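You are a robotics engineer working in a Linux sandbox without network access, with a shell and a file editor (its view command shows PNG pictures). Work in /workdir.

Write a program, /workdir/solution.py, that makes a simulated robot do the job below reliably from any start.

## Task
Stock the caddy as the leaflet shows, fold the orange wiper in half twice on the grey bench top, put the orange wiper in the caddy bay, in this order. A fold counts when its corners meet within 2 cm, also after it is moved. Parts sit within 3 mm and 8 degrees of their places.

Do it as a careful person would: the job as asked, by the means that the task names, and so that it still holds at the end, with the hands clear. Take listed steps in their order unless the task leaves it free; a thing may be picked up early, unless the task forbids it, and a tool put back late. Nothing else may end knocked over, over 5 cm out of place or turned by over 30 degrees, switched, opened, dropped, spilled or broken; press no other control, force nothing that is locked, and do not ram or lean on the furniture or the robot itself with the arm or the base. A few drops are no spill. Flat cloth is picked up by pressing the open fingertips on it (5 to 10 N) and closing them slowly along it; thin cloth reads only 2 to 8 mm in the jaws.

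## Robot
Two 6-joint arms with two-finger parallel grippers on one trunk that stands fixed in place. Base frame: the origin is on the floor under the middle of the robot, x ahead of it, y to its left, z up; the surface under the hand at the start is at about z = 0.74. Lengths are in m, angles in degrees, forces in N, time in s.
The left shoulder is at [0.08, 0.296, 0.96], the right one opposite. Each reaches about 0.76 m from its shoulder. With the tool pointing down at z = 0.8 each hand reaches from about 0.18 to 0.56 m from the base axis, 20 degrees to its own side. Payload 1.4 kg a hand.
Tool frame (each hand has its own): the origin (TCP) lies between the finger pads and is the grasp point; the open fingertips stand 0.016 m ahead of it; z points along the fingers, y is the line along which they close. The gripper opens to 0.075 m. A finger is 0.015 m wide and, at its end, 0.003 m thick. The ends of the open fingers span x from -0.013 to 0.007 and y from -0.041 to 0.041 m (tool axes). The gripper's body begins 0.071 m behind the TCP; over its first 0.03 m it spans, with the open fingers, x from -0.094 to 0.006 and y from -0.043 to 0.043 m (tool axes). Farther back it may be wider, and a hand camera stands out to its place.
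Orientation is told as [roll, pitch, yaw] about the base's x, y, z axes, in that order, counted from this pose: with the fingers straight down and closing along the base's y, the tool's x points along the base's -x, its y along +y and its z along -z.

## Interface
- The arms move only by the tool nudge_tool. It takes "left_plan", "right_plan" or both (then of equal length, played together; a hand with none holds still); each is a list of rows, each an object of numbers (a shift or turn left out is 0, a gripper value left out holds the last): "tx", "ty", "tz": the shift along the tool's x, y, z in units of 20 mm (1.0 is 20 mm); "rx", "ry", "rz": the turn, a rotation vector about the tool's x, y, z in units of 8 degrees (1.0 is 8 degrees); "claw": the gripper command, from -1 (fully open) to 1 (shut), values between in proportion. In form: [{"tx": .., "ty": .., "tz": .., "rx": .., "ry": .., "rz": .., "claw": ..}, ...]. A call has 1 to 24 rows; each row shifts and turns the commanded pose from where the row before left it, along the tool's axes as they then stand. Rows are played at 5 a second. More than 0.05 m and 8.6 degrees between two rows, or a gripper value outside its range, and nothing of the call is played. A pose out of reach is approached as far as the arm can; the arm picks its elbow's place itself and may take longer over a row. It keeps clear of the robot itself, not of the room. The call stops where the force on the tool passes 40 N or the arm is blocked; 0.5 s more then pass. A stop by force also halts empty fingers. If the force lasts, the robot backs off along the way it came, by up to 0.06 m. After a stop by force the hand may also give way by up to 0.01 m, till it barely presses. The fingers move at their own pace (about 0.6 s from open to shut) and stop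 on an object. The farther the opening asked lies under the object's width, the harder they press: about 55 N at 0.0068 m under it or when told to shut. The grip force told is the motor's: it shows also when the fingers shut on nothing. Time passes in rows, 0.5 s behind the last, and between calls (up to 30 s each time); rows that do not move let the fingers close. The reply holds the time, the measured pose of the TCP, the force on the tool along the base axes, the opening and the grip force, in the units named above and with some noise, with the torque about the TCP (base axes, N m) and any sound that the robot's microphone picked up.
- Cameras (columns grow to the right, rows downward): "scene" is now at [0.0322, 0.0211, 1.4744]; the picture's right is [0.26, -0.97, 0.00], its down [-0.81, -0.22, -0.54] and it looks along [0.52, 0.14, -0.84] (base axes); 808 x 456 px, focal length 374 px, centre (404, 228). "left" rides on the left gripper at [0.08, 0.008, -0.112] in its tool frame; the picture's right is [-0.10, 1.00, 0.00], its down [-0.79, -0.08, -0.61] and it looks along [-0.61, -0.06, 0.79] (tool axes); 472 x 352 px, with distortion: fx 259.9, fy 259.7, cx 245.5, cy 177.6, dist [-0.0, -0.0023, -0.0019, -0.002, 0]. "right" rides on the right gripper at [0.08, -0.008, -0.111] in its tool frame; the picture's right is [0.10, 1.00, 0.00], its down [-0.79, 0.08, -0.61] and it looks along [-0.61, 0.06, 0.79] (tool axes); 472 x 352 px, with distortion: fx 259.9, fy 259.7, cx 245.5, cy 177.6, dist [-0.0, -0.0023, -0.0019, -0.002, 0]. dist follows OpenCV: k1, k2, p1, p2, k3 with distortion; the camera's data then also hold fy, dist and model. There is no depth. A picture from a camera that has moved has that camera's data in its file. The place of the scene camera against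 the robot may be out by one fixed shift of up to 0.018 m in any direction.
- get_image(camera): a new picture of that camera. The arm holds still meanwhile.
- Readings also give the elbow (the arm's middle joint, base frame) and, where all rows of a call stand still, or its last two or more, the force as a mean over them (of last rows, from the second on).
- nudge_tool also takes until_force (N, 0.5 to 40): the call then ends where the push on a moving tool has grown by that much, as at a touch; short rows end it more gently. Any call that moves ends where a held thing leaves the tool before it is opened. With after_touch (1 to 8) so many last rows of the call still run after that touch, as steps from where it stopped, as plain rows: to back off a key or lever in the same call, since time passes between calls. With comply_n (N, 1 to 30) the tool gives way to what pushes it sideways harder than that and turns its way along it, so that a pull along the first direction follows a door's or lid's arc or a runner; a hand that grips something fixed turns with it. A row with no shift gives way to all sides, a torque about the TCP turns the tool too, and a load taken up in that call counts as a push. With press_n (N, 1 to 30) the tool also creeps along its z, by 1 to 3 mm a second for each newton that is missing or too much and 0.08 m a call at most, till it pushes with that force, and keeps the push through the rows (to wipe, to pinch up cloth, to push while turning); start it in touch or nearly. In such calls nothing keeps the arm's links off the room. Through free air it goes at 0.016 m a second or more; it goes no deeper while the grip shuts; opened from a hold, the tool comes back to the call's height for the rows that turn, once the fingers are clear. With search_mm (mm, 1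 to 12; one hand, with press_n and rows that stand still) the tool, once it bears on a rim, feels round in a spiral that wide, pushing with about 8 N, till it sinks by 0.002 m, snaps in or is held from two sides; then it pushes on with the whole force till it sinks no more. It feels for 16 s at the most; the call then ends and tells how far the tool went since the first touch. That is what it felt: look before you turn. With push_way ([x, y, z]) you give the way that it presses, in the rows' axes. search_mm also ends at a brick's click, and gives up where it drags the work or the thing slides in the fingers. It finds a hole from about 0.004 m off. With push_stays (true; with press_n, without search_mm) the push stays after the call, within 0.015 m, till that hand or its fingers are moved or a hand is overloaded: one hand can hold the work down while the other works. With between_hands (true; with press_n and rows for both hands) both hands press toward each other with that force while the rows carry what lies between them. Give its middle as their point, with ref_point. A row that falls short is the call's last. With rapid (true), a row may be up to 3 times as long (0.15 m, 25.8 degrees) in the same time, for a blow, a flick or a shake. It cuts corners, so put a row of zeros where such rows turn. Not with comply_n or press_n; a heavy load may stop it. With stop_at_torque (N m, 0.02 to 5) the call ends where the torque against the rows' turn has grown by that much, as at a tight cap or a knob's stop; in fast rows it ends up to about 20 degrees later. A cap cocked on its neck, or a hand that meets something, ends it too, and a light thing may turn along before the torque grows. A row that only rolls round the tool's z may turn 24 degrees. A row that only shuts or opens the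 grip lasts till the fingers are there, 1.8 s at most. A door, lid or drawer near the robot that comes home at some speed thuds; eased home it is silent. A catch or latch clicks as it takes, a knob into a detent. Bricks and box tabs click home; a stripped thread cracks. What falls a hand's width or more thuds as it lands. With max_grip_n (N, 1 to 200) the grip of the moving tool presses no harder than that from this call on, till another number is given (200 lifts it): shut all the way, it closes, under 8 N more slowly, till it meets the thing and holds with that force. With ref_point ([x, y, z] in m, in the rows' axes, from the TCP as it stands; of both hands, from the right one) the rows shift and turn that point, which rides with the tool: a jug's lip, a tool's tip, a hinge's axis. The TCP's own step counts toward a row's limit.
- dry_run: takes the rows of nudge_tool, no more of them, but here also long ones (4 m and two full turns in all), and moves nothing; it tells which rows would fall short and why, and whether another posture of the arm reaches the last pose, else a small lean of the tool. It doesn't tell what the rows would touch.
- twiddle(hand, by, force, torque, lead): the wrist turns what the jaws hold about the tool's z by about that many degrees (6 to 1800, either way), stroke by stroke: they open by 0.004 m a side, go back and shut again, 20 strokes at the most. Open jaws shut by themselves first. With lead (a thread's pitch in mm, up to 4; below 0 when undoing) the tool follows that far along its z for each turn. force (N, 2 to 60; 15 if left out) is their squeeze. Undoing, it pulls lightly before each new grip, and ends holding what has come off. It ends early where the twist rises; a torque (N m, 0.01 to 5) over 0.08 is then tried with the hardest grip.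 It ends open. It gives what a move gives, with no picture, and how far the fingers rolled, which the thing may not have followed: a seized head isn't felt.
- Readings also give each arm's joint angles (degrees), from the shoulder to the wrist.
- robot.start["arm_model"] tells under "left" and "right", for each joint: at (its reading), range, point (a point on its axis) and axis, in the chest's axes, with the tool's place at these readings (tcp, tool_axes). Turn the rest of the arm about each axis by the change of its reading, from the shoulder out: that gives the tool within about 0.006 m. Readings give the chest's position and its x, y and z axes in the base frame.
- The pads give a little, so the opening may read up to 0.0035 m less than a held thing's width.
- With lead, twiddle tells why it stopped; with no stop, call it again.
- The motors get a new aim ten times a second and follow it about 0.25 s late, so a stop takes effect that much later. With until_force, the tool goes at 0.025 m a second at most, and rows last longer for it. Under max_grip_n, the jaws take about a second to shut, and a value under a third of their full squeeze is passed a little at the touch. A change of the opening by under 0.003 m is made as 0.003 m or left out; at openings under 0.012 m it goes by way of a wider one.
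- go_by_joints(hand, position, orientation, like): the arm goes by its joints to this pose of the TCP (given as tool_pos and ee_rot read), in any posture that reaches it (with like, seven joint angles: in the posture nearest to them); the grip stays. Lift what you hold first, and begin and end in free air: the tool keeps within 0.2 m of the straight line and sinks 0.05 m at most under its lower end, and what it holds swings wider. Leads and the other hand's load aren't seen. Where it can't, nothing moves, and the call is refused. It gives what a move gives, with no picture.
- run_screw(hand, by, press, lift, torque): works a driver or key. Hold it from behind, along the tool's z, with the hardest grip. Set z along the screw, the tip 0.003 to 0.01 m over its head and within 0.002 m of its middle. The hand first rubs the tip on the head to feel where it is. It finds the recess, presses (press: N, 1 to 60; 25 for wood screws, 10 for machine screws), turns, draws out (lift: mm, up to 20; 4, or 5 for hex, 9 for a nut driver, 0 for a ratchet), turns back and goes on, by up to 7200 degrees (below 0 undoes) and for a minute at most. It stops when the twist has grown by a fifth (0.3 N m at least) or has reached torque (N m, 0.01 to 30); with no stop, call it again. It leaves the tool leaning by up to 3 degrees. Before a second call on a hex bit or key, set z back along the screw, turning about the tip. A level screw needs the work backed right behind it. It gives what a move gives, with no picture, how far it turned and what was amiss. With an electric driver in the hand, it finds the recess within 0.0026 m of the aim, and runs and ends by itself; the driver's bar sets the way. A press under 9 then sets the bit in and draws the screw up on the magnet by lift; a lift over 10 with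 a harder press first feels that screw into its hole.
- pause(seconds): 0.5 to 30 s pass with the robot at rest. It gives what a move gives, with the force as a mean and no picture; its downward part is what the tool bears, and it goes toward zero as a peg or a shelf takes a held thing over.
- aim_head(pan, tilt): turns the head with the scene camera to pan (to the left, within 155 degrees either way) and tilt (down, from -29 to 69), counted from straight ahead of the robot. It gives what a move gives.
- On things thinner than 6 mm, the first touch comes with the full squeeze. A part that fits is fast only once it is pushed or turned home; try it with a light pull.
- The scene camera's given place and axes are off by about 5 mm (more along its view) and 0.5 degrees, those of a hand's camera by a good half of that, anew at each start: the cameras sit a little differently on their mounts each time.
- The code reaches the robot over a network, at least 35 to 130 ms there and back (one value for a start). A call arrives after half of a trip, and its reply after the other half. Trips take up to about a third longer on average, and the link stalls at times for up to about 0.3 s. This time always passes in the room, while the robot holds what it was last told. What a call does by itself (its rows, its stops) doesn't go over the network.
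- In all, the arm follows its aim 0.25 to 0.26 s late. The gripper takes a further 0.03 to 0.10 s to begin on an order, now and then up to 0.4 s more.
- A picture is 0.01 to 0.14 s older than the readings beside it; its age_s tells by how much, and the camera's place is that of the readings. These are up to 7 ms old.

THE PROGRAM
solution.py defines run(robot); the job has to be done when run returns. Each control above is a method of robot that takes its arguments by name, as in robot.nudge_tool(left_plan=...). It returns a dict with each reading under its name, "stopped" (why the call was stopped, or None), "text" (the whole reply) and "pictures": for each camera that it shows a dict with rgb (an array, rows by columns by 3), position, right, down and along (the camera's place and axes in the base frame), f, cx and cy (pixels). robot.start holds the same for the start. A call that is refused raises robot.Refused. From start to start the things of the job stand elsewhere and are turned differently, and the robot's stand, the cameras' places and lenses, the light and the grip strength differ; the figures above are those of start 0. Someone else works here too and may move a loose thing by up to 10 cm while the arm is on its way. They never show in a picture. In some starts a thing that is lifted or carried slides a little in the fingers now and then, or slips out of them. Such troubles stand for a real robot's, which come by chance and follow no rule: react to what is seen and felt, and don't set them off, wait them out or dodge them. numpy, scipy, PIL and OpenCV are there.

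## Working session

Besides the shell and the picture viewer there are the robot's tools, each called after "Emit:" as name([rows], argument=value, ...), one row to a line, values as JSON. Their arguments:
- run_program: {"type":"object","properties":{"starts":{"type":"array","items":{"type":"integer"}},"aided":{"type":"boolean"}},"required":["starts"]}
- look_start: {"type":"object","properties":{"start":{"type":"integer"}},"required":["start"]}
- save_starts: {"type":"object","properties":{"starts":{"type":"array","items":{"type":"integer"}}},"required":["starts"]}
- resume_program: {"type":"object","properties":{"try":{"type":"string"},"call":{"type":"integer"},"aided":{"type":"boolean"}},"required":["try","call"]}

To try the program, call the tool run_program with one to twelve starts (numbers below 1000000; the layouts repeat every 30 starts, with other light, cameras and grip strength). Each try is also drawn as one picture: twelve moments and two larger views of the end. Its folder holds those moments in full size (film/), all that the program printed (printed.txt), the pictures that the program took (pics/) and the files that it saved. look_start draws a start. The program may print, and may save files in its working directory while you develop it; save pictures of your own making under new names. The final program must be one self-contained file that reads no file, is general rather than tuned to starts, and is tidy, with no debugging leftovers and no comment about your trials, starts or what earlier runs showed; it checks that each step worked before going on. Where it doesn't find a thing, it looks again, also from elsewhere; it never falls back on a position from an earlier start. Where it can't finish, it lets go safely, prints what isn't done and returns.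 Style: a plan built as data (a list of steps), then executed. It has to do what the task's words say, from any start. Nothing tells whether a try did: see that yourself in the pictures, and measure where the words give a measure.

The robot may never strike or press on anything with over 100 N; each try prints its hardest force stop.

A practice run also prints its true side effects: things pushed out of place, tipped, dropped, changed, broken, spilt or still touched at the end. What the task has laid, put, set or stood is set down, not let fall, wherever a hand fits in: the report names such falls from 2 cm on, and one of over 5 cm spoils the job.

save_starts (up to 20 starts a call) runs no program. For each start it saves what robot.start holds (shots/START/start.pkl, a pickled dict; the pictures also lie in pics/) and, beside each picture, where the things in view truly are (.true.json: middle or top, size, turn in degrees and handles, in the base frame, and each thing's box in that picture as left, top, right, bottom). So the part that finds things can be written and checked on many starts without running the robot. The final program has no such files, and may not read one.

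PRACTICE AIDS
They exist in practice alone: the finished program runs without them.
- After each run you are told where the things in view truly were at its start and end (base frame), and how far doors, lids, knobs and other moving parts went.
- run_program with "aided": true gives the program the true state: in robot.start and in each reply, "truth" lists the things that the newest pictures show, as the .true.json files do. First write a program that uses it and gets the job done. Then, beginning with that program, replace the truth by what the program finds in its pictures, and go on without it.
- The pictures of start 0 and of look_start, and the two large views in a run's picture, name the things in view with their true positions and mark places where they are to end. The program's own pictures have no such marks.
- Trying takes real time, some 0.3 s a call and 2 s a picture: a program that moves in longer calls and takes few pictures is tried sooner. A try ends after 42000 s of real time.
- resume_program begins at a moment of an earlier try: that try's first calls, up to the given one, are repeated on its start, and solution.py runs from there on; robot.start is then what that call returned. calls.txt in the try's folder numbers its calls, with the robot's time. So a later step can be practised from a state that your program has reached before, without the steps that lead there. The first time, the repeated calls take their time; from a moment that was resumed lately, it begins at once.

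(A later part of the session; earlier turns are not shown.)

Emit:
resume_program(try="130_start4", call=95, aided=true)

```text
start 4: the program ran to its end; ended at 227 s after 21 calls; force stops 0; side effects: none; picture: runs/131_start4/film.png
truly, at the start (base frame, m): oil bottle middle [0.644, 0.328, 0.784], turned 156.0 degrees; spirit bottle middle [0.38, 0.391, 0.778], turned 57.0 degrees; grease pot middle [0.551, 0.257, 0.764], turned 90.0 degrees; polish bottle middle [0.31, 0.408, 0.774], turned 50.0 degrees; swab tube middle [0.603, 0.235, 0.78], turned -153.0 degrees; brass brush middle [0.478, 0.303, 0.781], turned -66.0 degrees; go gauge middle [0.411, 0.321, 0.773], turned -60.0 degrees; loupe middle [0.293, 0.254, 0.761], turned 95.0 degrees; no-go gauge middle [0.303, 0.348, 0.773], turned -78.0 degrees; bristle brush middle [0.462, 0.245, 0.781], turned -114.0 degrees; orange wiper middle [0.481, -0.258, 0.769], its own corners [[0.482, -0.264, 0.741], [0.432, -0.335, 0.745], [0.512, -0.3, 0.741], [0.541, -0.16, 0.742]], 18% lying open; grey bench top top [0.598, -0.11, 0.74], turned -90.0 degrees; caddy bay top [0.398, 0.105, 0.744], turned -90.0 degrees; care caddy middle [0.448, 0.105, 0.752], turned -90.0 degrees
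truly, at the end (base frame, m): oil bottle middle [0.644, 0.328, 0.784], turned 156.0 degrees; spirit bottle middle [0.38, 0.391, 0.778], turned 57.0 degrees; grease pot middle [0.551, 0.257, 0.764], turned 90.0 degrees; polish bottle middle [0.31, 0.408, 0.774], turned 50.0 degrees; swab tube middle [0.603, 0.235, 0.78], turned -153.0 degrees; brass brush middle [0.478, 0.303, 0.781], turned -66.0 degrees; go gauge middle [0.411, 0.321, 0.773], turned -60.0 degrees; loupe middle [0.293, 0.254, 0.761], turned 95.0 degrees; no-go gauge middle [0.303, 0.348, 0.773], turned -78.0 degrees; bristle brush middle [0.462, 0.245, 0.781], turned -114.0 degrees; orange wiper middle [0.414, -0.103, 0.751], its own corners [[0.329, -0.071, 0.741], [0.446, -0.225, 0.741], [0.389, -0.232, 0.741], [0.288, -0.049, 0.741]], 35% lying open; grey bench top top [0.598, -0.11, 0.74], turned -90.0 degrees; caddy bay top [0.398, 0.105, 0.744], turned -90.0 degrees
```

```bash
cd /workdir/dev; ./L.sh 1 'err|closed \[0|misfit|edge off|wiper (hang|down|#|closed)'; python3 full.py 5 0.68 131:2,3,4,5,6,7,8,9,10,11,12,13,14,15,16
```

```text
== 131_start4
c2 wiper # start [[0.585, -0.188, 0.741], [0.574, -0.206, 0.748], [0.279, -0.207, 0.741], [0.289, -0.206, 0.741]] 0.51 0.762 
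c2 # start fold1 err [0.0222 0.01 ] all 0.3066
c11 wiper closed [[0.584, -0.184, 0.741], [0.565, -0.204, 0.751], [0.301, -0.211, 0.741], [0.296, -0.203, 0.742]] 0.45 0.767 
c12 closed [0.0018, 0.0024]
c14 wiper hanging [[0.328, -0.069, 0.741], [0.337, -0.201, 0.812], [0.225, -0.225, 0.84], [0.252, -0.081, 0.741]] 0.19 0.93 
c14 hanging fold1 err [0.0769 0.1179] all 0.2115
c17 wiper down [[0.329, -0.071, 0.741], [0.445, -0.225, 0.741], [0.388, -0.233, 0.741], [0.289, -0.048, 0.741]] 0.34 0.787 
c17 down fold1 err [0.0461 0.0576] all 0.2359
c21 wiper # fold2 [[0.329, -0.071, 0.741], [0.446, -0.225, 0.741], [0.389, -0.232, 0.741], [0.288, -0.049, 0.741]] 0.35 0.783 
c21 # fold2 fold1 err [0.0465 0.0574] all 0.2365
c21 misfit [0.1601 0.1371 0.2138 0.2437] 0.0091 -0.0137 0.0751
c21 RESULT fold2 False
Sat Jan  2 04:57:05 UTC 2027
```

View /workdir/view/v.png

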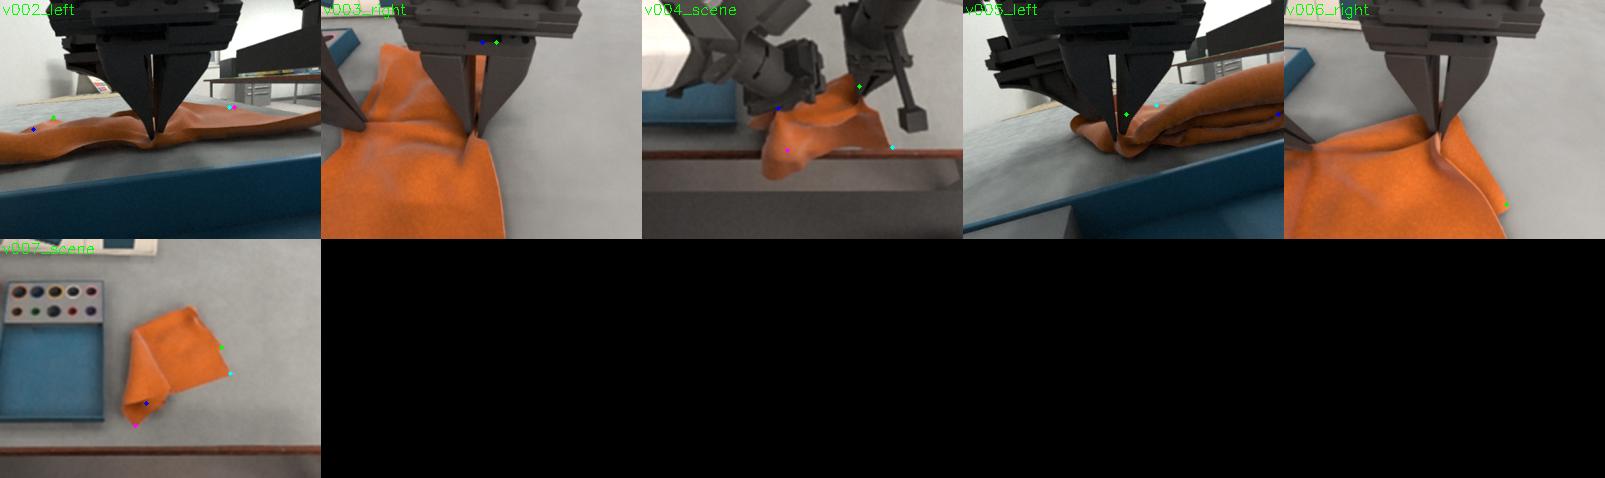

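```bash
cd /workdir/dev; grep -n "GATHER_DEPTH =" old_66i.py; sed -n '/^def gather_end/,/^def [a-fh-z]/p' old_66i.py | head -40; grep -n "def .*gather" -A12 old_66i.py | head -30; grep -h -A1 -E "touch \{'right'" ../runs/120_*/log.txt >/dev/null; grep -h -E "closed \[0[.0-9]*\]$|RESULT fold" ../runs/120_start{4,22,10,2,6}/log.txt | cut -d']' -f2- | tr '\n' ' ' | cut -c1-1500
```

```text
6:CORNER_GAP, GATHER_DEPTH = {1: 0.006, 2: 0.068, 4: 0.068}, {1: 0.022, 2: 0.032, 4: 0.032}
def gather_end(rig, room, end, corner, plies):
    """Take an end of the folded cloth with the right hand."""
    holds = choose_holds(room, {"right": edge_gathers(end, corner, plies)}, rig.arms["left"].balls)
    return gather_edge(rig, room, end, holds, {"right": corner})["right"]


def unroll(rig, hands, way):
56:def edge_gathers(hem, corner, plies):
57-    """Pinches that take all plies near a corner of an edge: one fingertip pins them, the other sweeps along the bench."""
58-    opening, inside = GATHER_DEPTH[plies] + 0.008, SIDE[corner] * hem.along
59-    place = at_height(hem.beside(corner, plies) + (opening / 2 - 0.008) * hem.inward, BENCH_Z + 0.0015)
60-    drift, weight = (0 * UP, 6.0) if plies == 1 else (hem.inward * opening / 2, 4.0)
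61-    return [Pinch(place + extra * inside, hem.inward, opening, drift, facing * inside, rise=0.0016 * plies - 0.0008, weight=weight)
62-            for facing, extra in ((1, 0), (-1, 0.015 * (plies == 1)))]
63-
64-
65-def hem_holds(room, hem, motions=(), most_lean=55):
66-    """Holds for both hands on the near hem of open cloth, or None."""
67-    if hem is None or min(corner[0] for corner in hem.corners.values()) < room.front + 0.008:
68-        return None
--
113:def gather_edge(rig, room, hem, holds, corners):
114-    """Take holds near corners of an edge, where a look from close by shows it."""
115-    hover_over(rig, room, holds, 0.04)
116-    for hand, corner in corners.items():
117-        across, along = corner_offsets(Outline(rig.look(hand), holds[hand].pinch.place), hem, corner, 0.045)
118-        if across is None:
119-            raise Trouble("the wiper is not where it was")
120-        holds = {**holds, hand: holds[hand].moved(pose_of(across * hem.inward + (along or 0) * SIDE[corner] * hem.along))}
121-    return close_on(rig, holds)
122-
123-
124:def gather_end(rig, room, end, corner, plies):
125-    """Take an end of the folded cloth with the right hand."""
126-    holds = choose_holds(room, {"right": edge_gathers(end, corner, plies)}, rig.arms["left"].balls)
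127-    return gather_edge(rig, room, end, holds, {"right": corner})["right"]
128-
 closed [0.0075]  closed [0.0026]  closed [0.002]  closed [0.0022]  RESULT fold1 False  RESULT fold1 False  RESULT fold1 True  closed [0.0024]  RESULT fold2 True  closed [0.0042]  closed [0.0034]  closed [0.0023]  closed [0.0015]  closed [0.0015]  closed [0.0019]  RESULT fold1 True  closed [0.0023]  RESULT fold2 True  closed [0.0]  closed [0.0046]  closed [0.0034]  closed [0.0019]  closed [0.0027]  closed [0.0027]  closed [0.0023]  closed [0.0038]  closed [0.0023]  closed [0.0011]  closed [0.0023]  closed [0.0027]  closed [0.003]  closed [0.0018]  closed [0.002]  closed [0.0035]  closed [0.0022]  closed [0.0025]  closed [0.002]  closed [0.002]  RESULT fold1 True  closed [0.0025]  RESULT fold2 True  closed [0.003]  closed [0.0022]  closed [0.0027]  closed [0.0025]  closed [0.0025]  closed [0.0025]  closed [0.0035]  closed [0.0061]  closed [0.0032]  closed [0.0025]  closed [0.0025]  closed [0.0022]  closed [0.0032]  closed [0.0018]  closed [0.0027]  closed [0.0034]  closed [0.002]  closed [0.0023]  RESULT fold1 True  closed [0.0023]  RESULT fold2 True  closed [0.0038]  closed [0.0019]  closed [0.0016]  closed [0.0019]  closed [0.0024]  closed [0.0025]  closed [0.0018]  closed [0.0019]  closed [0.0065]  closed [0.003]  closed [0.0022]  RESULT fold1 True  closed [0.0025]  RESULT fold2 True  closed [0.0034]  closed [0.0016] 
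```

```bash
cd /workdir/dev; python3 - <<'EOF'
s=open('src/66_folding.py').read()
s=s.replace('''    return edge_gathers(Hem.running(waist.corners[hand] - 0.016 * waist.inward, heading_of(waist.inward), 1), "left")[:1]
''','''    opening, inward = 0.048, -waist.along
    place = at_height(waist.corners[hand] + (opening / 2 - 0.01) * inward - 0.01 * waist.inward, BENCH_Z + 0.002)
    return [Pinch(place, inward, opening, inward * opening / 2, waist.inward, rise=0.0038, weight=4.5)]
''')
open('src/66_folding.py','w').write(s)
s=open('src/62_handling.py').read()
s=s.replace("    dbg('closed', [rig.arms","    [rig.look(hand) for hand in holds]  #dbg\n    dbg('closed', [rig.arms")
open('src/62_handling.py','w').write(s)
EOF
./B.sh c50t.py '2,2' 4
```

```text
(no output)
```

Emit:
resume_program(try="130_start4", call=95, aided=true)

```text
start 4: the program ran to its end; ended at 272 s after 43 calls; force stops 0; side effects: none; picture: runs/132_start4/film.png
truly, at the start (base frame, m): oil bottle middle [0.644, 0.328, 0.784], turned 156.0 degrees; spirit bottle middle [0.38, 0.391, 0.778], turned 57.0 degrees; grease pot middle [0.551, 0.257, 0.764], turned 90.0 degrees; polish bottle middle [0.31, 0.408, 0.774], turned 50.0 degrees; swab tube middle [0.603, 0.235, 0.78], turned -153.0 degrees; brass brush middle [0.478, 0.303, 0.781], turned -66.0 degrees; go gauge middle [0.411, 0.321, 0.773], turned -60.0 degrees; loupe middle [0.293, 0.254, 0.761], turned 95.0 degrees; no-go gauge middle [0.303, 0.348, 0.773], turned -78.0 degrees; bristle brush middle [0.462, 0.245, 0.781], turned -114.0 degrees; orange wiper middle [0.481, -0.258, 0.769], its own corners [[0.482, -0.264, 0.741], [0.432, -0.335, 0.745], [0.512, -0.3, 0.741], [0.541, -0.16, 0.742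]], 18% lying open; grey bench top top [0.598, -0.11, 0.74], turned -90.0 degrees; caddy bay top [0.398, 0.105, 0.744], turned -90.0 degrees; care caddy middle [0.448, 0.105, 0.752], turned -90.0 degrees
truly, at the end (base frame, m): oil bottle middle [0.644, 0.328, 0.784], turned 156.0 degrees; spirit bottle middle [0.38, 0.391, 0.778], turned 57.0 degrees; grease pot middle [0.551, 0.257, 0.764], turned 90.0 degrees; polish bottle middle [0.31, 0.408, 0.774], turned 50.0 degrees; swab tube middle [0.603, 0.235, 0.78], turned -153.0 degrees; brass brush middle [0.478, 0.303, 0.781], turned -66.0 degrees; go gauge middle [0.411, 0.321, 0.773], turned -60.0 degrees; loupe middle [0.293, 0.254, 0.761], turned 95.0 degrees; no-go gauge middle [0.303, 0.348, 0.773], turned -78.0 degrees; bristle brush middle [0.462, 0.245, 0.781], turned -114.0 degrees; orange wiper middle [0.415, 0.121, 0.759], its own corners [[0.364, 0.143, 0.745], [0.44, 0.086, 0.745], [0.347, 0.036, 0.751], [0.373, 0.059, 0.77]], 23% lying open; grey bench top top [0.598, -0.11, 0.74], turned -90.0 degrees; caddy bay top [0.398, 0.105, 0.744], turned -90.0 degrees
```

```bash
cd /workdir/dev; ./L.sh 1 'err|closed \[0|touch|misfit|edge off|wiper (hang|down|#|closed)'; python3 full.py 5 0.68 132:2,3,4,5,6,7,8,9,10,11,12,13,14,15,16,17,18,19,20,21
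```

```text
== 132_start4
c2 wiper # start [[0.585, -0.188, 0.741], [0.574, -0.206, 0.748], [0.279, -0.207, 0.741], [0.289, -0.206, 0.741]] 0.51 0.762 
c2 # start fold1 err [0.0222 0.01 ] all 0.3066
c5 touch {'left': (([ 1.4, -2.9, 0.4]), ([0.5, 0.3, 8.9])), 'right': (([-3.8, -1.5, -0.1]), ([ 0. , -1.1, 5. ]))}
c9 wiper closed [[0.583, -0.183, 0.741], [0.567, -0.202, 0.751], [0.295, -0.205, 0.742], [0.296, -0.202, 0.741]] 0.44 0.763 
c12 closed [0.0018, 0.0029]
c14 wiper hanging [[0.31, -0.146, 0.752], [0.335, -0.193, 0.805], [0.293, -0.206, 0.828], [0.308, -0.194, 0.811]] 0.13 0.927 
c14 hanging fold1 err [0.0751 0.0257] all 0.0983
c17 wiper down [[0.363, -0.154, 0.743], [0.437, -0.195, 0.741], [0.379, -0.195, 0.741], [0.405, -0.195, 0.751]] 0.26 0.778 
c17 down fold1 err [0.0592 0.058 ] all 0.0846
c21 wiper # fold2 [[0.365, -0.153, 0.742], [0.437, -0.196, 0.741], [0.38, -0.196, 0.741], [0.403, -0.195, 0.751]] 0.28 0.771 
c21 # fold2 fold1 err [0.0573 0.057 ] all 0.0839
c21 misfit [0.1644 0.1504 0.1591 0.1607] 0.009 -0.0156 0.0265
c21 RESULT fold2 True
c23 edge off left [(0.004505922824335073), (0.006918812565494339)]
c24 edge off right [(0.001543070005253687), (0.005242000869993582)]
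c27 touch {'left': (([-1.8, 1. , 0.3]), ([-3.1, 1.7, 8.2])), 'right': (([-0.9, 1.7, 1.3]), ([ 0.6, -0.3, 7.3]))}
c31 wiper closed [[0.377, -0.15, 0.741], [0.432, -0.178, 0.741], [0.391, -0.18, 0.745], [0.41, -0.154, 0.763]] 0.22 0.785 
c34 closed [0.0026, 0.0029]
c36 wiper hanging [[0.436, 0.157, 0.87], [0.458, 0.098, 0.783], [0.458, 0.056, 0.921], [0.476, 0.067, 0.951]] 0.14 0.968 
c36 hanging fold1 err [0.1074 0.0367] all 0.1718
c39 wiper down [[0.365, 0.144, 0.745], [0.44, 0.086, 0.745], [0.342, 0.058, 0.757], [0.371, 0.074, 0.773]] 0.22 0.786 
c39 down fold1 err [0.0948 0.0368] all 0.1026
c43 wiper # stow [[0.364, 0.143, 0.745], [0.44, 0.086, 0.745], [0.347, 0.036, 0.751], [0.373, 0.059, 0.77]] 0.23 0.788 
c43 # stow fold1 err [0.095 0.0396] all 0.1085
c43 misfit [0.1764 0.1625 0.1468 0.1028] 0.0204 -0.0077 0.0012
c43 RESULT stow False
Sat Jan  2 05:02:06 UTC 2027
```

View /workdir/view/v.png

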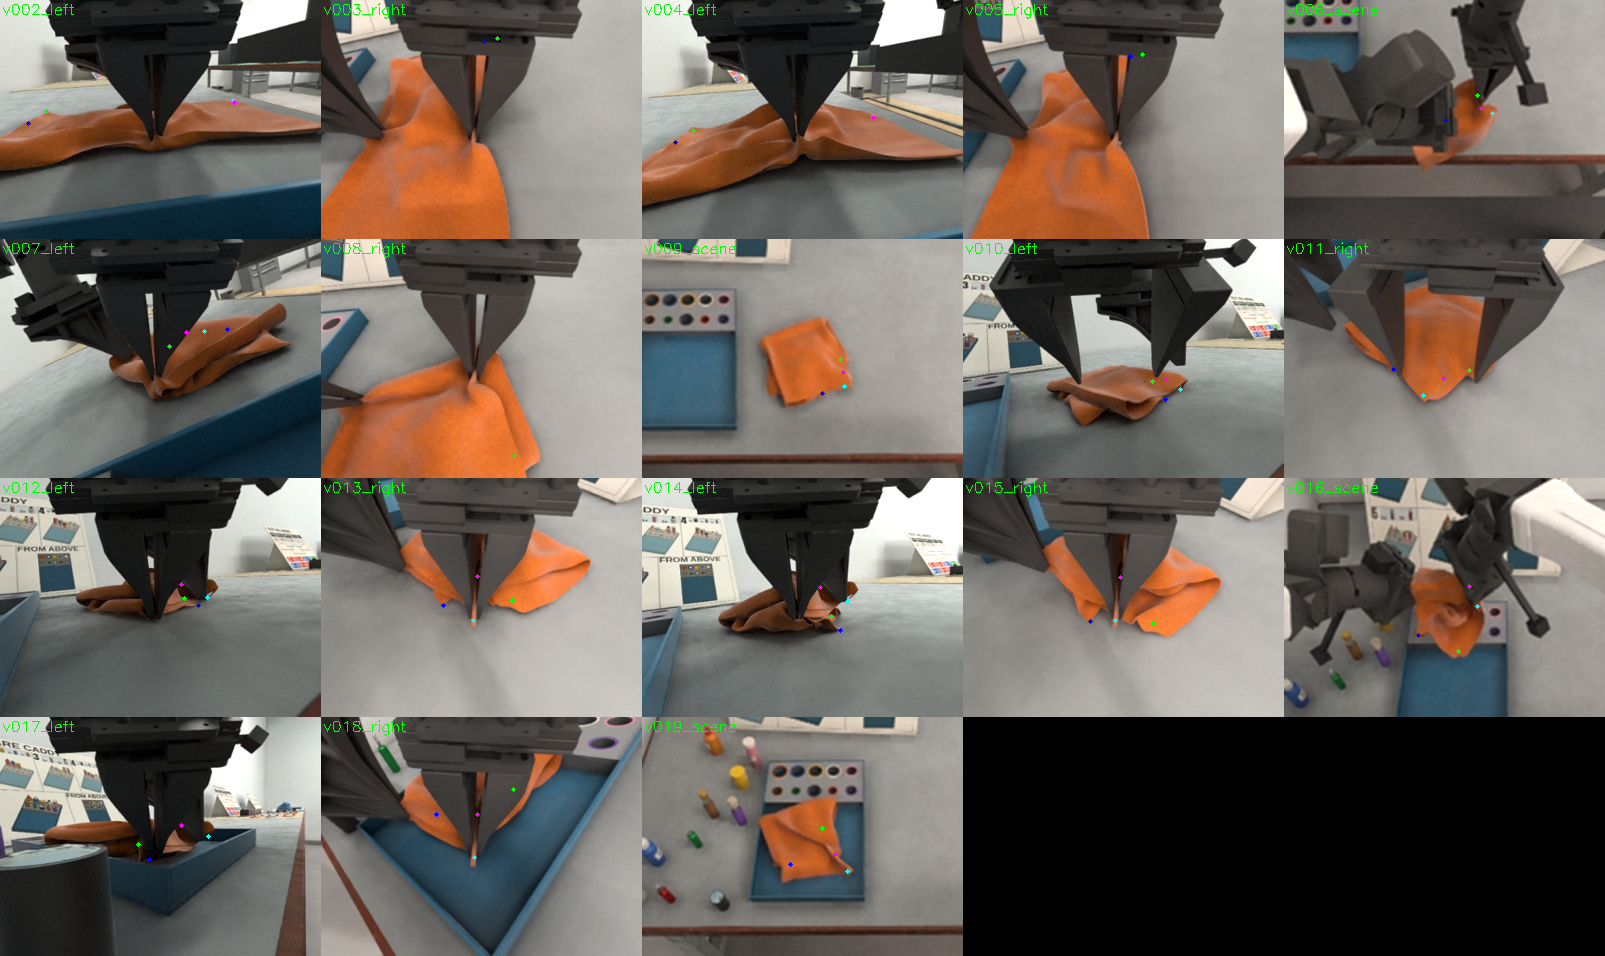

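```bash
cd /workdir/dev; sed -n '1,12p;/^def edge_gathers/,/^def lies_flat/p;/^def take_hem/,$p' old_66j.py; grep -E "err|aims|place|chosen|closed \[0|wiper (down|back|#)" ../runs/127_start4/log.txt | sed -E 's/np.float64//g; s/array//g; s/^\[[0-9]*s (c[0-9]*) t[0-9.]*\]/\1/; s/sides.*//; s/ +/ /g' | cut -c1-230; ls ../runs/127_start4/ | tr '\n' ' '
```

```text
# ---------------------------------------------------------------- folding the wiper

HALF_SIDE = WIPER_SIDE / 2
TAUT, SHORT = 0.002, {1: 0.034, 2: 0.034}
# An edge of one, two or four plies is gathered this far from the cloth's own corners, and this deep.
CORNER_GAP, GATHER_DEPTH = {1: 0.006, 2: 0.008, 4: 0.008}, {1: 0.034, 2: 0.034, 4: 0.034}
# Stations of a held edge: how far it is inward of its place, and how high.
DRAWING = {1: [(0.292, 0.303), (0.231, 0.256), (0.165, 0.216), (0.099, 0.161), (0.05, 0.099), (0.017, 0.047), (0, 0.008)],
           4: [(0.125, 0.175), (0.11, 0.122), (0.081, 0.1), (0.049, 0.075), (0.024, 0.048), (0.008, 0.026), (0, 0.012)]}
LAYING = [(-0.015, 0.303), (0.045, 0.256), (0.11, 0.216), (0.176, 0.161), (0.215, 0.12)]
RETURNING = [[(0.185, 0.095), (0.155, 0.07), (0.113, 0.058)], [(0.07, 0.047)], [(0.03, 0.034), (0.01, 0.022), (0, 0.008)]]

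def edge_gathers(hem, corner, plies):
    """Pinches that take all plies near a corner of an edge: one fingertip pins them, the other sweeps along the bench."""
    opening, inside = GATHER_DEPTH[plies] + 0.008, SIDE[corner] * hem.along
    place = at_height(hem.beside(corner, plies) + (opening / 2 - 0.008) * hem.inward, BENCH_Z + 0.0015)
    return [Pinch(place + extra * inside, hem.inward, opening, hem.inward * opening / 2, facing * inside, rise=0.0016 * plies - 0.0004, weight=4.5)
            for facing, extra in ((1, 0), (-1, 0.015))]


def hem_holds(room, hem, plies, facing=0 * UP, most_lean=55):
    """Holds for both hands on a near edge, or None; facing, if given, tells which way round both have to stand."""
    if hem is None or min(corner[0] for corner in hem.corners.values()) < room.front + 0.008:
        return None
    holds, cost = best_holds(room, {hand: [replace(pinch, most_lean=most_lean) for pinch in edge_gathers(hem, hand, plies)
                                           if pinch.facing @ facing >= 0] for hand in SIDE})
    dbg('chosen', cost, holds and [(round(h.heading), h.lean) for h in holds.values()])  #dbg
    return holds if cost < 40 else None


def lies_flat(room, outline):
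def take_hem(rig, room, hem, holds):
    """Gather a near edge where a look from close by shows it; tells the holds and how far right of its middle they keep it taut."""
    if holds is None:
        raise Trouble("the hands cannot take the wiper where it lies")
    hover_over(rig, room, holds, 0.04)
    for hand in SIDE:
        across, along = corner_offsets(Outline(rig.look(hand), holds[hand].pinch.place), hem, hand, 0.045)
        if across is None:
            raise Trouble("the wiper is not where it was")
        holds = {**holds, hand: holds[hand].moved(pose_of(across * hem.inward + (along or 0) * SIDE[hand] * hem.along))}
    holds = close_on(rig, holds)
    return holds, {hand: (hold.pinch.at(0) - hem.middle) @ hem.along - SIDE[hand] * TAUT for hand, hold in holds.items()}


def hinged(along):
    """The stiffness of hands that turn most easily about an edge."""
    return np.r_[6 - 5.5 * along[:2] ** 2, 3]


def tracks_over(place, reaches, stations):
    """Ways for both hands through stations: distances inward of an edge's place, and heights."""
    return {hand: place.middle + reach * place.along + np.asarray(stations) @ [place.inward, UP] for hand, reach in reaches.items()}


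def hang_and_lay(rig, room, hem, holds, place, stations):
    """Take a near edge, lift it to the first station over a place and go through the others; tells the hands' axes and reaches."""
    holds, reaches = take_hem(rig, room, hem, holds)
    turn = turn_about_z(wrapped(heading_of(place.along) - heading_of(hem.along)))
    axes, tracks = {hand: hold.moved(turn).axes for hand, hold in holds.items()}, tracks_over(place, reaches, stations)
    carry_wiper(rig, room, {hand: track[0] for hand, track in tracks.items()}, axes, stiffness=hinged(unit(hem.along + place.along)))
    rig.look('scene'); FE('hanging')  #dbg
    lead_wiper(rig, room, {hand: track[1:] for hand, track in tracks.items()}, axes, stiffness=hinged(place.along))
    return axes, reaches


def open_along(rig, way, weight):
    """Let go of a curled edge: the inner fingers stay while the outer ones move off along a way."""
    [rig.look(hand) for hand in SIDE]; FE('down')  #dbg
    openings = line(0.003, 0.042, 8)
    rig.press({hand: [shifted(rig.arms[hand].pose, each / 2 * way) for each in openings] for hand in SIDE},
              dict.fromkeys(SIDE, [weight * (0.7 * way - UP)] * len(openings)), dict.fromkeys(SIDE, openings))
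    lift_off(rig, dict.fromkeys(SIDE, weight), 0.045)


def draw_out(rig, room, hem, holds, plies, place):
    """Hang the cloth from its near edge and lay it out toward the robot, with that edge at a place."""
    stations = np.array(DRAWING[plies]) + [GATHER_DEPTH[plies], 0]
    axes, reaches = hang_and_lay(rig, room, hem, holds, place, stations)
    ends = tracks_over(place, reaches, [GATHER_DEPTH[plies], 0.002 * (plies - 2)])
    touch_down(rig, {hand: at_tip(end, axes[hand]) for hand, end in ends.items()}, dict.fromkeys(SIDE, 3.0))
    open_along(rig, -place.inward, 3.0)


def draw_back(rig, room, near, holds):
    draw_out(rig, room, near, holds, 1, Hem.running(working_corner(room) + [0.006, 0.015, 0], -92, WIPER_SIDE))


def sight_edge(rig, edge, within):
    """The edge where the hands' cameras show it."""
    acrosses, asides = {}, []
    for hand, corner in edge.corners.items():
        acrosses[hand], along = corner_offsets(Outline(rig.look(hand), corner), edge, hand, 0.03, within)
        asides += [] if along is None else [SIDE[hand] * along]
    return replace(edge, corners={hand: corner + (acrosses[hand] or 0) * edge.inward + np.mean(asides or 0) * edge.along
                                  for hand, corner in edge.corners.items()})


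def fold(rig, room, hem, holds, plies, place):
    """Hang the cloth from its near edge, lay its lower half out from a place, and bring the held edge back onto the lower one."""
    axes, reaches = hang_and_lay(rig, room, hem, holds, place, LAYING)
    rig.look('scene'); dbg('# back', place.corners, tips(rig)); W('back')  #dbg
    for stations, within in zip(RETURNING, (0.045, 0.02, None)):
        tracks = tracks_over(place, reaches, np.array(stations) + [SHORT[plies], 0.004 * (plies - 1)])
        lead_wiper(rig, room, tracks, axes, stiffness=hinged(place.along), step=0.02, rest=2)
        place = sight_edge(rig, place, within) if within else place
        dbg('place', place.corners)  #dbg
    rig.settle({hand: at_tip(track[-1], rig.arms[hand].pose[:3, :3]) for hand, track in tracks.items()}, within=0.003, tries=1)
    dbg('aims', {hand: track[-1] for hand, track in tracks.items()}, tips(rig))  #dbg
    open_along(rig, -place.inward, 0.0)


def fold_first(rig, room, outline):
    """Fold sideways, so that an end of the doubled cloth faces the robot."""
    near = near_hem(outline)
    place = Hem.running(working_corner(room) + [0.015, 0, 0], -2, WIPER_SIDE, mirrored=True)
    fold(rig, room, near, hem_holds(room, near, 1, level(-90), most_lean=5), 1, place)


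def fold_second(rig, room, outline):
    near = Hem.near(outline)
    fold(rig, room, near, hem_holds(room, near, 2), 2, Hem.running(working_corner(room) + [0.015, -0.01, 0], -90, near.length))


def stow_wiper(rig, room, outline):
    near = Hem.near(outline)
    corner = at_height(carry(room.caddy, BAY_MIDDLE + [-0.072, near.length / 2, 0]), BAY_Z + 0.002)
    draw_out(rig, room, near, hem_holds(room, near, 4), 4, Hem.running(corner, heading_of(room.caddy[:3, 0]) - 90, near.length))
c2 wiper # start [[0.591, -0.344, 0.741], [0.324, -0.364, 0.748], [0.293, -0.074, 0.741], [0.58, -0.063, 0.745]] 0.9 0.766 
c2 # start fold1 err [0.2678 0.2872] all 0.4021
c2 chosen 1.2087858686722937 [(-84, 0), (-84, 0)]
c14 closed [0.0022, 0.0013]
c17 hanging fold1 err [0.2877 0.2692] all 0.394
c19 wiper back [[0.567, -0.049, 0.749], [0.552, -0.26, 0.871], [0.287, -0.249, 0.86], [0.283, -0.062, 0.742]] 0.71 0.871 
c22 place {'left': ([ 0.2795, -0.0345, 0.742 ]), 'right': ([ 0.5712, -0.0498, 0.742 ])}
c25 place {'left': ([ 0.2853, -0.0464, 0.742 ]), 'right': ([ 0.5776, -0.0506, 0.742 ])}
c26 place {'left': ([ 0.2853, -0.0464, 0.742 ]), 'right': ([ 0.5776, -0.0506, 0.742 ])}
c26 aims {'left': ([ 0.291 , -0.0805, 0.75 ]), 'right': ([ 0.5559, -0.0843, 0.75 ])} {'left': ([ 0.2896, -0.0808, 0.7501]), 'right': ([ 0.5575, -0.0852, 0.7488])}
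c28 wiper down [[0.567, -0.049, 0.748], [0.561, -0.09, 0.762], [0.283, -0.08, 0.749], [0.283, -0.062, 0.743]] 0.48 0.766 
c28 down fold1 err [0.0437 0.019 ] all 0.2857
c32 wiper # fold1 [[0.567, -0.048, 0.747], [0.566, -0.072, 0.749], [0.281, -0.073, 0.756], [0.284, -0.048, 0.741]] 0.5 0.767 
c32 # fold1 fold1 err [0.0241 0.0293] all 0.2872
c32 strip errors (along, out) [([0.567, -0.048], [1.0, -24.0, -2.0]), ([0.284, -0.048], [3.0, -25.0, -15.0])]
c32 chosen 3.561034877367425 [(-95, 30), (85, 30)]
c32 chosen 3.561034877367425 [(-95, 30), (85, 30)]
c43 closed [0.0024, 0.0044]
c45 hanging fold1 err [0.0603 0.0412] all 0.2925
c47 wiper back [[0.314, -0.048, 0.741], [0.333, -0.088, 0.743], [0.525, -0.08, 0.874], [0.503, -0.062, 0.862]] 0.36 0.879 
c50 place {'left': ([ 0.3076, -0.0408, 0.742 ]), 'right': ([ 0.297 , -0.1965, 0.742 ])}
c53 place {'left': ([ 0.3113, -0.0393, 0.742 ]), 'right': ([ 0.2974, -0.1948, 0.742 ])}
c54 place {'left': ([ 0.3113, -0.0393, 0.742 ]), 'right': ([ 0.2974, -0.1948, 0.742 ])}
c54 aims {'left': ([ 0.344 , -0.0545, 0.754 ]), 'right': ([ 0.3338, -0.1686, 0.754 ])} {'left': ([ 0.3418, -0.0534, 0.7551]), 'right': ([ 0.3334, -0.1681, 0.7537])}
c56 wiper down [[0.312, -0.048, 0.741], [0.332, -0.087, 0.741], [0.35, -0.096, 0.77], [0.342, -0.053, 0.754]] 0.27 0.772 
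c56 down fold1 err [0.0331 0.0353] all 0.0677
c60 wiper # fold2 [[0.311, -0.047, 0.741], [0.332, -0.088, 0.741], [0.334, -0.074, 0.77], [0.333, -0.044, 0.741]] 0.28 0.77 
c60 # fold2 fold1 err [0.0222 0.0323] all 0.0461
calls.txt film film.png log.txt moves.txt pics printed.txt s000_cal.pkl solution.py v000_scene.pkl v001_scene.pkl v002_left.pkl v003_right.pkl v004_left.pkl v005_right.pkl v006_scene.pkl v007_scene.pkl v008_left.pkl v009_right.pkl v010_left.pkl v011_right.pkl v012_left.pkl v013_right.pkl v014_scene.pkl v015_left.pkl v016_right.pkl v017_left.pkl v018_right.pkl v019_scene.pkl v020_scene.pkl v021_left.pkl v022_right.pkl v023_left.pkl v024_right.pkl v025_left.pkl v026_right.pkl v027_scene.pkl 
```

```bash
cd /workdir/dev; cat > c54.py <<'EOF'
def run(robot):
    global SHUT
    rig,caddy=dev_setup(robot,park=False); room=dev_room(caddy); rig.look('scene'); room=dev_room(caddy)
    for shut in (0.004,0.003,0.0):
        SHUT=shut
        c0=W('start'); hem=Hem({'left':at_height(c0[2],WIPER_Z),'right':at_height(c0[1],WIPER_Z)})
        side=Hem({'left':at_height(c0[1],WIPER_Z),'right':at_height(c0[0],WIPER_Z)})
        holds,_=best_holds(room,{'left':edge_gathers(hem,'left'),'right':edge_gathers(side,'right')})
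        hover_over(rig,room,holds,0.03)
        try: holds=close_on(rig,holds)
        except Trouble as e: dbg('TROUBLE',e)
        rig.shift({h:0.04*UP for h in SIDE}); [rig.look(h) for h in SIDE]; c=W('lifted'); dbg('RESULT lifted',shut,np.round(1e3*(c-c0))[[2,0]].tolist(),_D.last.get('left_grip_force'))
        rig.move({h:[shifted(hold.pose(0),0.008*UP)] for h,hold in holds.items()})
        ops=line(0.003,0.04,8)
        rig.press({h:[shifted(rig.arms[h].pose,-each/2*holds[h].pinch.way) for each in ops] for h in SIDE},{},dict.fromkeys(SIDE,ops))
        rig.shift({h:0.04*UP for h in SIDE},rest=3); [rig.look(h) for h in SIDE]; c=W('released'); dbg('RESULT released',shut,np.round(1e3*(c-c0))[[2,0]].tolist())
EOF
./B.sh c54.py '' 4
```

```text
(no output)
```

Emit:
resume_program(try="120_start4", call=73, aided=true)

```text
start 4: the program ran to its end; ended at 210 s after 61 calls; force stops 0; side effects: none; picture: runs/133_start4/film.png
truly, at the start (base frame, m): oil bottle middle [0.644, 0.328, 0.784], turned 156.0 degrees; spirit bottle middle [0.38, 0.391, 0.778], turned 57.0 degrees; grease pot middle [0.551, 0.257, 0.764], turned 90.0 degrees; polish bottle middle [0.31, 0.408, 0.774], turned 50.0 degrees; swab tube middle [0.603, 0.235, 0.78], turned -153.0 degrees; brass brush middle [0.478, 0.303, 0.781], turned -66.0 degrees; go gauge middle [0.411, 0.321, 0.773], turned -60.0 degrees; loupe middle [0.293, 0.254, 0.761], turned 95.0 degrees; no-go gauge middle [0.303, 0.348, 0.773], turned -78.0 degrees; bristle brush middle [0.462, 0.245, 0.781], turned -114.0 degrees; orange wiper middle [0.481, -0.258, 0.769], its own corners [[0.482, -0.264, 0.741], [0.432, -0.335, 0.745], [0.512, -0.3, 0.741], [0.541, -0.16, 0.742]],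 18% lying open; grey bench top top [0.598, -0.11, 0.74], turned -90.0 degrees; caddy bay top [0.398, 0.105, 0.744], turned -90.0 degrees; care caddy middle [0.448, 0.105, 0.752], turned -90.0 degrees
truly, at the end (base frame, m): oil bottle middle [0.644, 0.328, 0.784], turned 156.0 degrees; spirit bottle middle [0.38, 0.391, 0.778], turned 57.0 degrees; grease pot middle [0.551, 0.257, 0.764], turned 90.0 degrees; polish bottle middle [0.31, 0.408, 0.774], turned 50.0 degrees; swab tube middle [0.603, 0.235, 0.78], turned -153.0 degrees; brass brush middle [0.478, 0.303, 0.781], turned -66.0 degrees; go gauge middle [0.411, 0.321, 0.773], turned -60.0 degrees; no-go gauge middle [0.303, 0.348, 0.773], turned -78.0 degrees; bristle brush middle [0.462, 0.245, 0.781], turned -114.0 degrees; orange wiper middle [0.435, -0.205, 0.744], its own corners [[0.59, -0.333, 0.748], [0.321, -0.357, 0.749], [0.326, -0.076, 0.741], [0.557, -0.048, 0.743]], 89% lying open; grey bench top top [0.598, -0.11, 0.74], turned -90.0 degrees; care caddy middle [0.448, 0.105, 0.752], turned -90.0 degrees
```

```bash
cd /workdir/dev; ./L.sh 1 'closed \[0'; python3 full.py 6 0.56 133:1,2,5,6,7,8,9,10,13,14,15,16,17,18,21,22,23,24
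```

```text
== 133_start4
c13 closed [0.0044, 0.0037]
c16 RESULT lifted 0.004 [[12.0, 4.0, 0.0], [-20.0, 38.0, 75.0]] None
c21 RESULT released 0.004 [[-7.0, 0.0, 0.0], [-4.0, 8.0, 3.0]]
c33 closed [0.0024, 0.0037]
c36 RESULT lifted 0.003 [[31.0, -1.0, 0.0], [-22.0, 33.0, 96.0]] None
c41 RESULT released 0.003 [[7.0, -3.0, 0.0], [6.0, -2.0, 0.0]]
c53 closed [0.0, 0.0018]
c53 TROUBLE the fingers did not catch the wiper
c56 RESULT lifted 0.0 [[33.0, 1.0, 0.0], [-25.0, 40.0, 81.0]] None
c61 RESULT released 0.0 [[33.0, 1.0, 0.0], [-3.0, 5.0, 4.0]]
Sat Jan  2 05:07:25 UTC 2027
```

View /workdir/view/v.png

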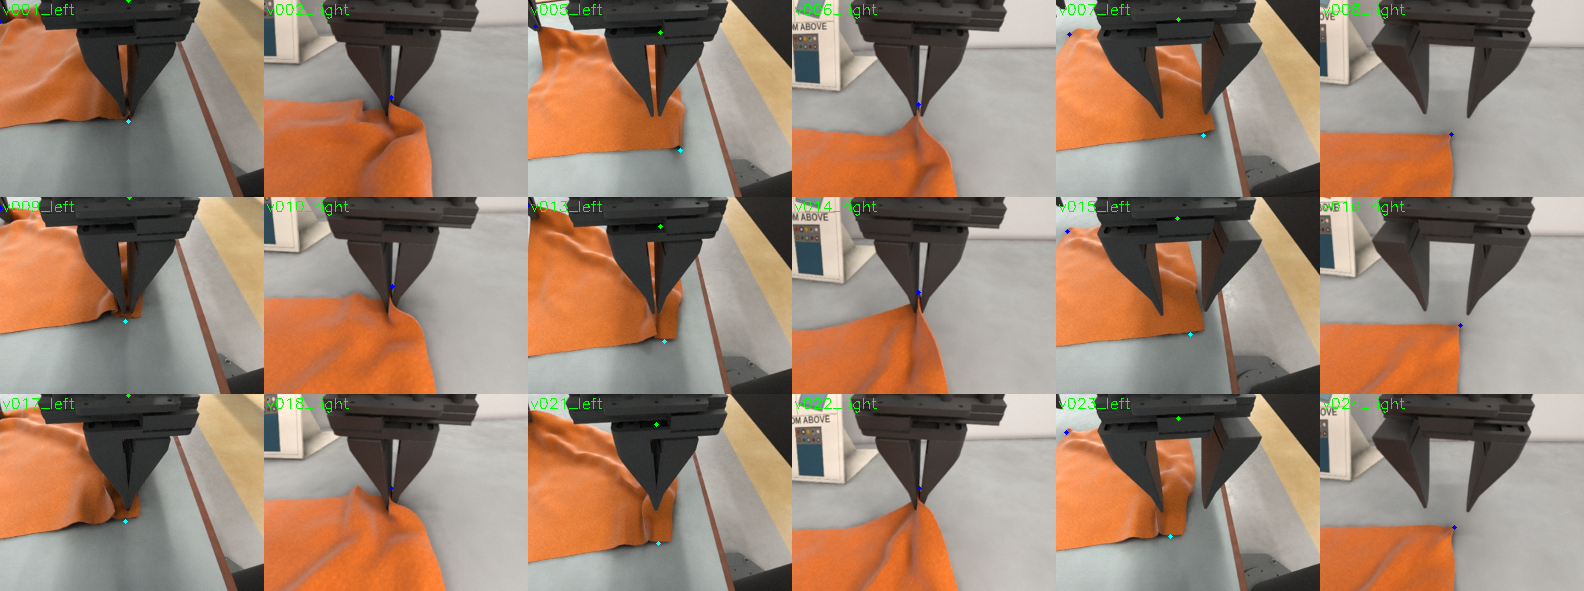

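```bash
cd /workdir/dev; cp src/66_folding.py old_66l.py; python3 - <<'EOF'
s=open('src/66_folding.py').read()
i=s.index('def edge_gathers'); j=s.index('def middle_pleats')
s=s[:i]+'''def edge_gathers(hem, hand, plies=1):
    """Pinches that take all plies of an edge near a corner: one fingertip pins them, the other sweeps along the bench."""
    opening, inside = GATHER_DEPTH[plies] + 0.008, SIDE[hand] * hem.along
    place = at_height(hem.corners[hand] + (opening / 2 - 0.008) * hem.inward, BENCH_Z + 0.0005 + 0.0008 * plies)
    return [Pinch(place + gap * inside, hem.inward, opening, hem.inward * opening / 2, facing * inside, rise=0.002 * plies - 0.0008, weight=4.5)
            for facing, gap in ((1, 0.006), (-1, 0.021))]


'''+s[j:]
s=s.replace("TAUT, CORNER_DEPTH = 0.002, 0.024","TAUT, SHORT, GATHER_DEPTH = 0.002, 0.016, {1: 0.032, 2: 0.036, 4: 0.044}")
s=s.replace("LAYING = [(-0.035, 0.308), (0.025, 0.261), (0.09, 0.221), (0.156, 0.166), (0.2, 0.12)]","LAYING = [(-0.065, 0.3), (-0.005, 0.255), (0.065, 0.21), (0.135, 0.16), (0.19, 0.115), (0.215, 0.095)]")
s=s.replace("RETURNING = [[(0.185, 0.095), (0.155, 0.072), (0.113, 0.06)], [(0.07, 0.05)], [(0.03, 0.034), (0.01, 0.022), (0, 0.006)]]","RETURNING = [[(0.185, 0.085), (0.155, 0.072), (0.113, 0.062)], [(0.07, 0.052)], [(0.03, 0.038), (0.01, 0.026), (0, 0.012)]]")
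i=s.index('def lies_folded'); j=s.index('def lies_in_bay')
s=s[:i]+'''def lies_folded(room, outline, length, plies):
    """Whether the cloth is half as wide as it was and of this length, with its near edge where the hands can take it."""
    hem = Hem.near(outline)
    return bool(outline.misfit(HALF_SIDE, length) < 0.022 and abs(hem.length - HALF_SIDE) < 0.03
                and hem_holds(room, hem, partial(edge_gathers, plies=plies)))


def lies_halved(room, outline):
    return lies_folded(room, outline, WIPER_SIDE, 2)


def lies_quartered(room, outline):
    return lies_folded(room, outline, HALF_SIDE, 4)


'''+s[j:]
i=s.index('def waist_of')
s=s[:i]+'''def fold_second(rig, room, outline):
    """Hang the doubled cloth from its near edge, lay its lower half out, and bring the held edge back onto the lower one."""
    near = Hem.near(outline)
    place = Hem.running(working_corner(room) + [0.025, -0.02, 0], -90, near.length)
    holds, offsets = take_hem(rig, room, near, hem_holds(room, near, partial(edge_gathers, plies=2)))
    offsets = {hand: np.r_[offset[0], SHORT] for hand, offset in offsets.items()}
    axes = hang_and_lay(rig, room, near, holds, offsets, place, LAYING)
    rig.look('scene'); dbg('# back', place.corners, tips(rig)); W('back')  #dbg
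    for stations, within in zip(RETURNING, (0.045, 0.02, None)):
        tracks = tracks_over(place, offsets, stations)
        lead_wiper(rig, room, tracks, axes, stiffness=hinged(place.along), step=0.02, rest=2)
        if within:
            seen = sight_edge(rig, place, within, 0.03)
            place = Hem.running(seen.corners["right"], heading_of(seen.along), -near.length)
            place = Hem(dict(zip(SIDE, reversed(place.corners.values()))))
        dbg('place', place.corners)  #dbg
    rig.settle({hand: at_tip(track[-1], rig.arms[hand].pose[:3, :3]) for hand, track in tracks.items()}, within=0.003, tries=1)
    dbg('aims', {hand: track[-1] for hand, track in tracks.items()}, tips(rig))  #dbg
    open_along(rig, -place.inward, 0.0)


def stow_wiper(rig, room, outline):
    """Hang the folded cloth from its near edge and lay it out in the bay, toward the robot."""
    near = Hem.near(outline)
    corner = at_height(carry(room.caddy, BAY_MIDDLE + [-0.082, near.length / 2, 0]), BAY_Z + 0.002)
    place = Hem.running(corner, heading_of(room.caddy[:3, 0]) - 90, near.length)
    holds, offsets = take_hem(rig, room, near, hem_holds(room, near, partial(edge_gathers, plies=4)))
    hang_and_lay(rig, room, near, holds, offsets, place, HALF_DRAWING)
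    open_along(rig, -place.inward, 0.0, 0.03)
'''
s=s.replace("HALF_DRAWING = [(0.125, 0.175), (0.11, 0.122), (0.081, 0.1), (0.049, 0.075), (0.024, 0.048), (0.008, 0.026), (0, 0.012)]","HALF_DRAWING = [(0.09, 0.15), (0.085, 0.105), (0.065, 0.085), (0.04, 0.062), (0.02, 0.04), (0.006, 0.022), (0, 0.008)]")
open('src/66_folding.py','w').write(s)
s=open('src/62_handling.py').read()
s=s.replace("    [rig.look(hand) for hand in holds]; W('closed')  #dbg\n","")
s=s.replace("    [rig.look(hand) for hand in holds]  #dbg\n","    [rig.look(hand) for hand in holds]; W('closed')  #dbg\n")
open('src/62_handling.py','w').write(s)
EOF
python3 build.py dev; timeout 500 python3 t_f.py 2>&1 | grep -v "^[0-9]" | cut -c1-200 | grep -A5 -E "== (25|1|4|10|6) " | grep -v "chosen 200"; ./B.sh c50t.py '2,2' 4
```

```text
== 25 [0.348 0.055]
chosen 2.7724848177940467 [(-90, 20), (-90, 0)]
fold_first ['tip[ 0.3 -0.1  0.8] hd3 tilt30>-88', 'tip[ 0.56 -0.1   0.8 ] hd-4 tilt22>63'] rows 76 worst spare,clear,gap [0.0119 0.0137 0.0563]
chosen 4.272337367206845 [(-90, 30), (90, 30)]
fold_second ['tip[ 0.3  -0.11  0.8 ] hd-90 tilt30>-90', 'tip[ 0.3  -0.25  0.8 ] hd90 tilt30>90'] rows 85 worst spare,clear,gap [0.0182 0.033  0.0349]
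--
== 1 [0.398 0.105]
chosen 3.081757539666264 [(-90, 5), (-90, 0)]
fold_first ['tip[ 0.3  -0.05  0.8 ] hd1 tilt31>-80', 'tip[ 0.56 -0.05  0.8 ] hd-4 tilt22>27'] rows 78 worst spare,clear,gap [0.0135 0.0256 0.0422]
chosen 3.7599664638957786 [(-90, 30), (90, 30)]
fold_second ['tip[ 0.3  -0.06  0.8 ] hd-90 tilt30>-90', 'tip[ 0.3 -0.2  0.8] hd90 tilt30>90'] rows 84 worst spare,clear,gap [0.0141 0.0496 0.0348]
--
== 4 [0.448 0.105]
chosen 3.081757539666264 [(-90, 5), (-90, 0)]
fold_first ['tip[ 0.3  -0.05  0.8 ] hd1 tilt31>-80', 'tip[ 0.56 -0.05  0.8 ] hd-4 tilt32>72'] rows 79 worst spare,clear,gap [0.0135 0.0256 0.0422]
chosen 3.7599664638957786 [(-90, 30), (90, 30)]
fold_second ['tip[ 0.3  -0.06  0.8 ] hd-90 tilt30>-90', 'tip[ 0.3 -0.2  0.8] hd90 tilt30>90'] rows 84 worst spare,clear,gap [0.0141 0.0496 0.0348]
--
== 10 [0.498 0.055]
chosen 3.710052737069347 [(-90, 30), (-90, 0)]
chosen 11.62510112454449 [(-15, 50), (0, 25)]
fold_first ['tip[ 0.35 -0.1   0.8 ] hd14 tilt42>-42', 'tip[ 0.61 -0.1   0.8 ] hd-6 tilt28>45'] rows 78 worst spare,clear,gap [0.0093 0.0278 0.0344]
chosen 4.475506210053754 [(-90, 30), (90, 30)]
fold_second ['tip[ 0.34 -0.11  0.8 ] hd-90 tilt30>-90', 'tip[ 0.34 -0.25  0.8 ] hd90 tilt30>90'] rows 85 worst spare,clear,gap [0.0165 0.0397 0.0349]
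--
== 6 [0.498 0.155]
chosen 3.9850269668668656 [(-90, 10), (-90, 0)]
chosen 7.70413354202225 [(-15, 45), (0, 30)]
fold_first ['tip[ 0.35 -0.01  0.8 ] hd2 tilt23>-63', 'tip[ 0.61 -0.02  0.8 ] hd-9 tilt45>63'] rows 76 worst spare,clear,gap [0.0135 0.0449 0.0428]
chosen 3.774373404627044 [(-90, 30), (90, 30)]
fold_second ['tip[ 0.34 -0.02  0.8 ] hd-90 tilt30>-90', 'tip[ 0.34 -0.16  0.8 ] hd90 tilt30>90'] rows 82 worst spare,clear,gap [0.0172 0.0497 0.0348]
```

Emit:
resume_program(try="130_start4", call=95, aided=true)

```text
start 4: the program ran to its end; ended at 276 s after 53 calls; force stops 0; side effects: none; picture: runs/134_start4/film.png
truly, at the start (base frame, m): oil bottle middle [0.644, 0.328, 0.784], turned 156.0 degrees; spirit bottle middle [0.38, 0.391, 0.778], turned 57.0 degrees; grease pot middle [0.551, 0.257, 0.764], turned 90.0 degrees; polish bottle middle [0.31, 0.408, 0.774], turned 50.0 degrees; swab tube middle [0.603, 0.235, 0.78], turned -153.0 degrees; brass brush middle [0.478, 0.303, 0.781], turned -66.0 degrees; go gauge middle [0.411, 0.321, 0.773], turned -60.0 degrees; loupe middle [0.293, 0.254, 0.761], turned 95.0 degrees; no-go gauge middle [0.303, 0.348, 0.773], turned -78.0 degrees; bristle brush middle [0.462, 0.245, 0.781], turned -114.0 degrees; orange wiper middle [0.481, -0.258, 0.769], its own corners [[0.482, -0.264, 0.741], [0.432, -0.335, 0.745], [0.512, -0.3, 0.741], [0.541, -0.16, 0.742]], 18% lying open; grey bench top top [0.598, -0.11, 0.74], turned -90.0 degrees; caddy bay top [0.398, 0.105, 0.744], turned -90.0 degrees; care caddy middle [0.448, 0.105, 0.752], turned -90.0 degrees
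truly, at the end (base frame, m): oil bottle middle [0.644, 0.328, 0.784], turned 156.0 degrees; spirit bottle middle [0.38, 0.391, 0.778], turned 57.0 degrees; grease pot middle [0.551, 0.257, 0.764], turned 90.0 degrees; polish bottle middle [0.31, 0.408, 0.774], turned 50.0 degrees; swab tube middle [0.603, 0.235, 0.78], turned -153.0 degrees; brass brush middle [0.478, 0.303, 0.781], turned -66.0 degrees; go gauge middle [0.411, 0.321, 0.773], turned -60.0 degrees; loupe middle [0.293, 0.254, 0.761], turned 95.0 degrees; no-go gauge middle [0.303, 0.348, 0.773], turned -78.0 degrees; bristle brush middle [0.462, 0.245, 0.781], turned -114.0 degrees; orange wiper middle [0.389, 0.106, 0.751], its own corners [[0.305, 0.077, 0.751], [0.339, 0.041, 0.745], [0.33, 0.037, 0.752], [0.337, 0.042, 0.758]], 26% lying open; grey bench top top [0.598, -0.11, 0.74], turned -90.0 degrees; caddy bay top [0.398, 0.105, 0.744], turned -90.0 degrees
```

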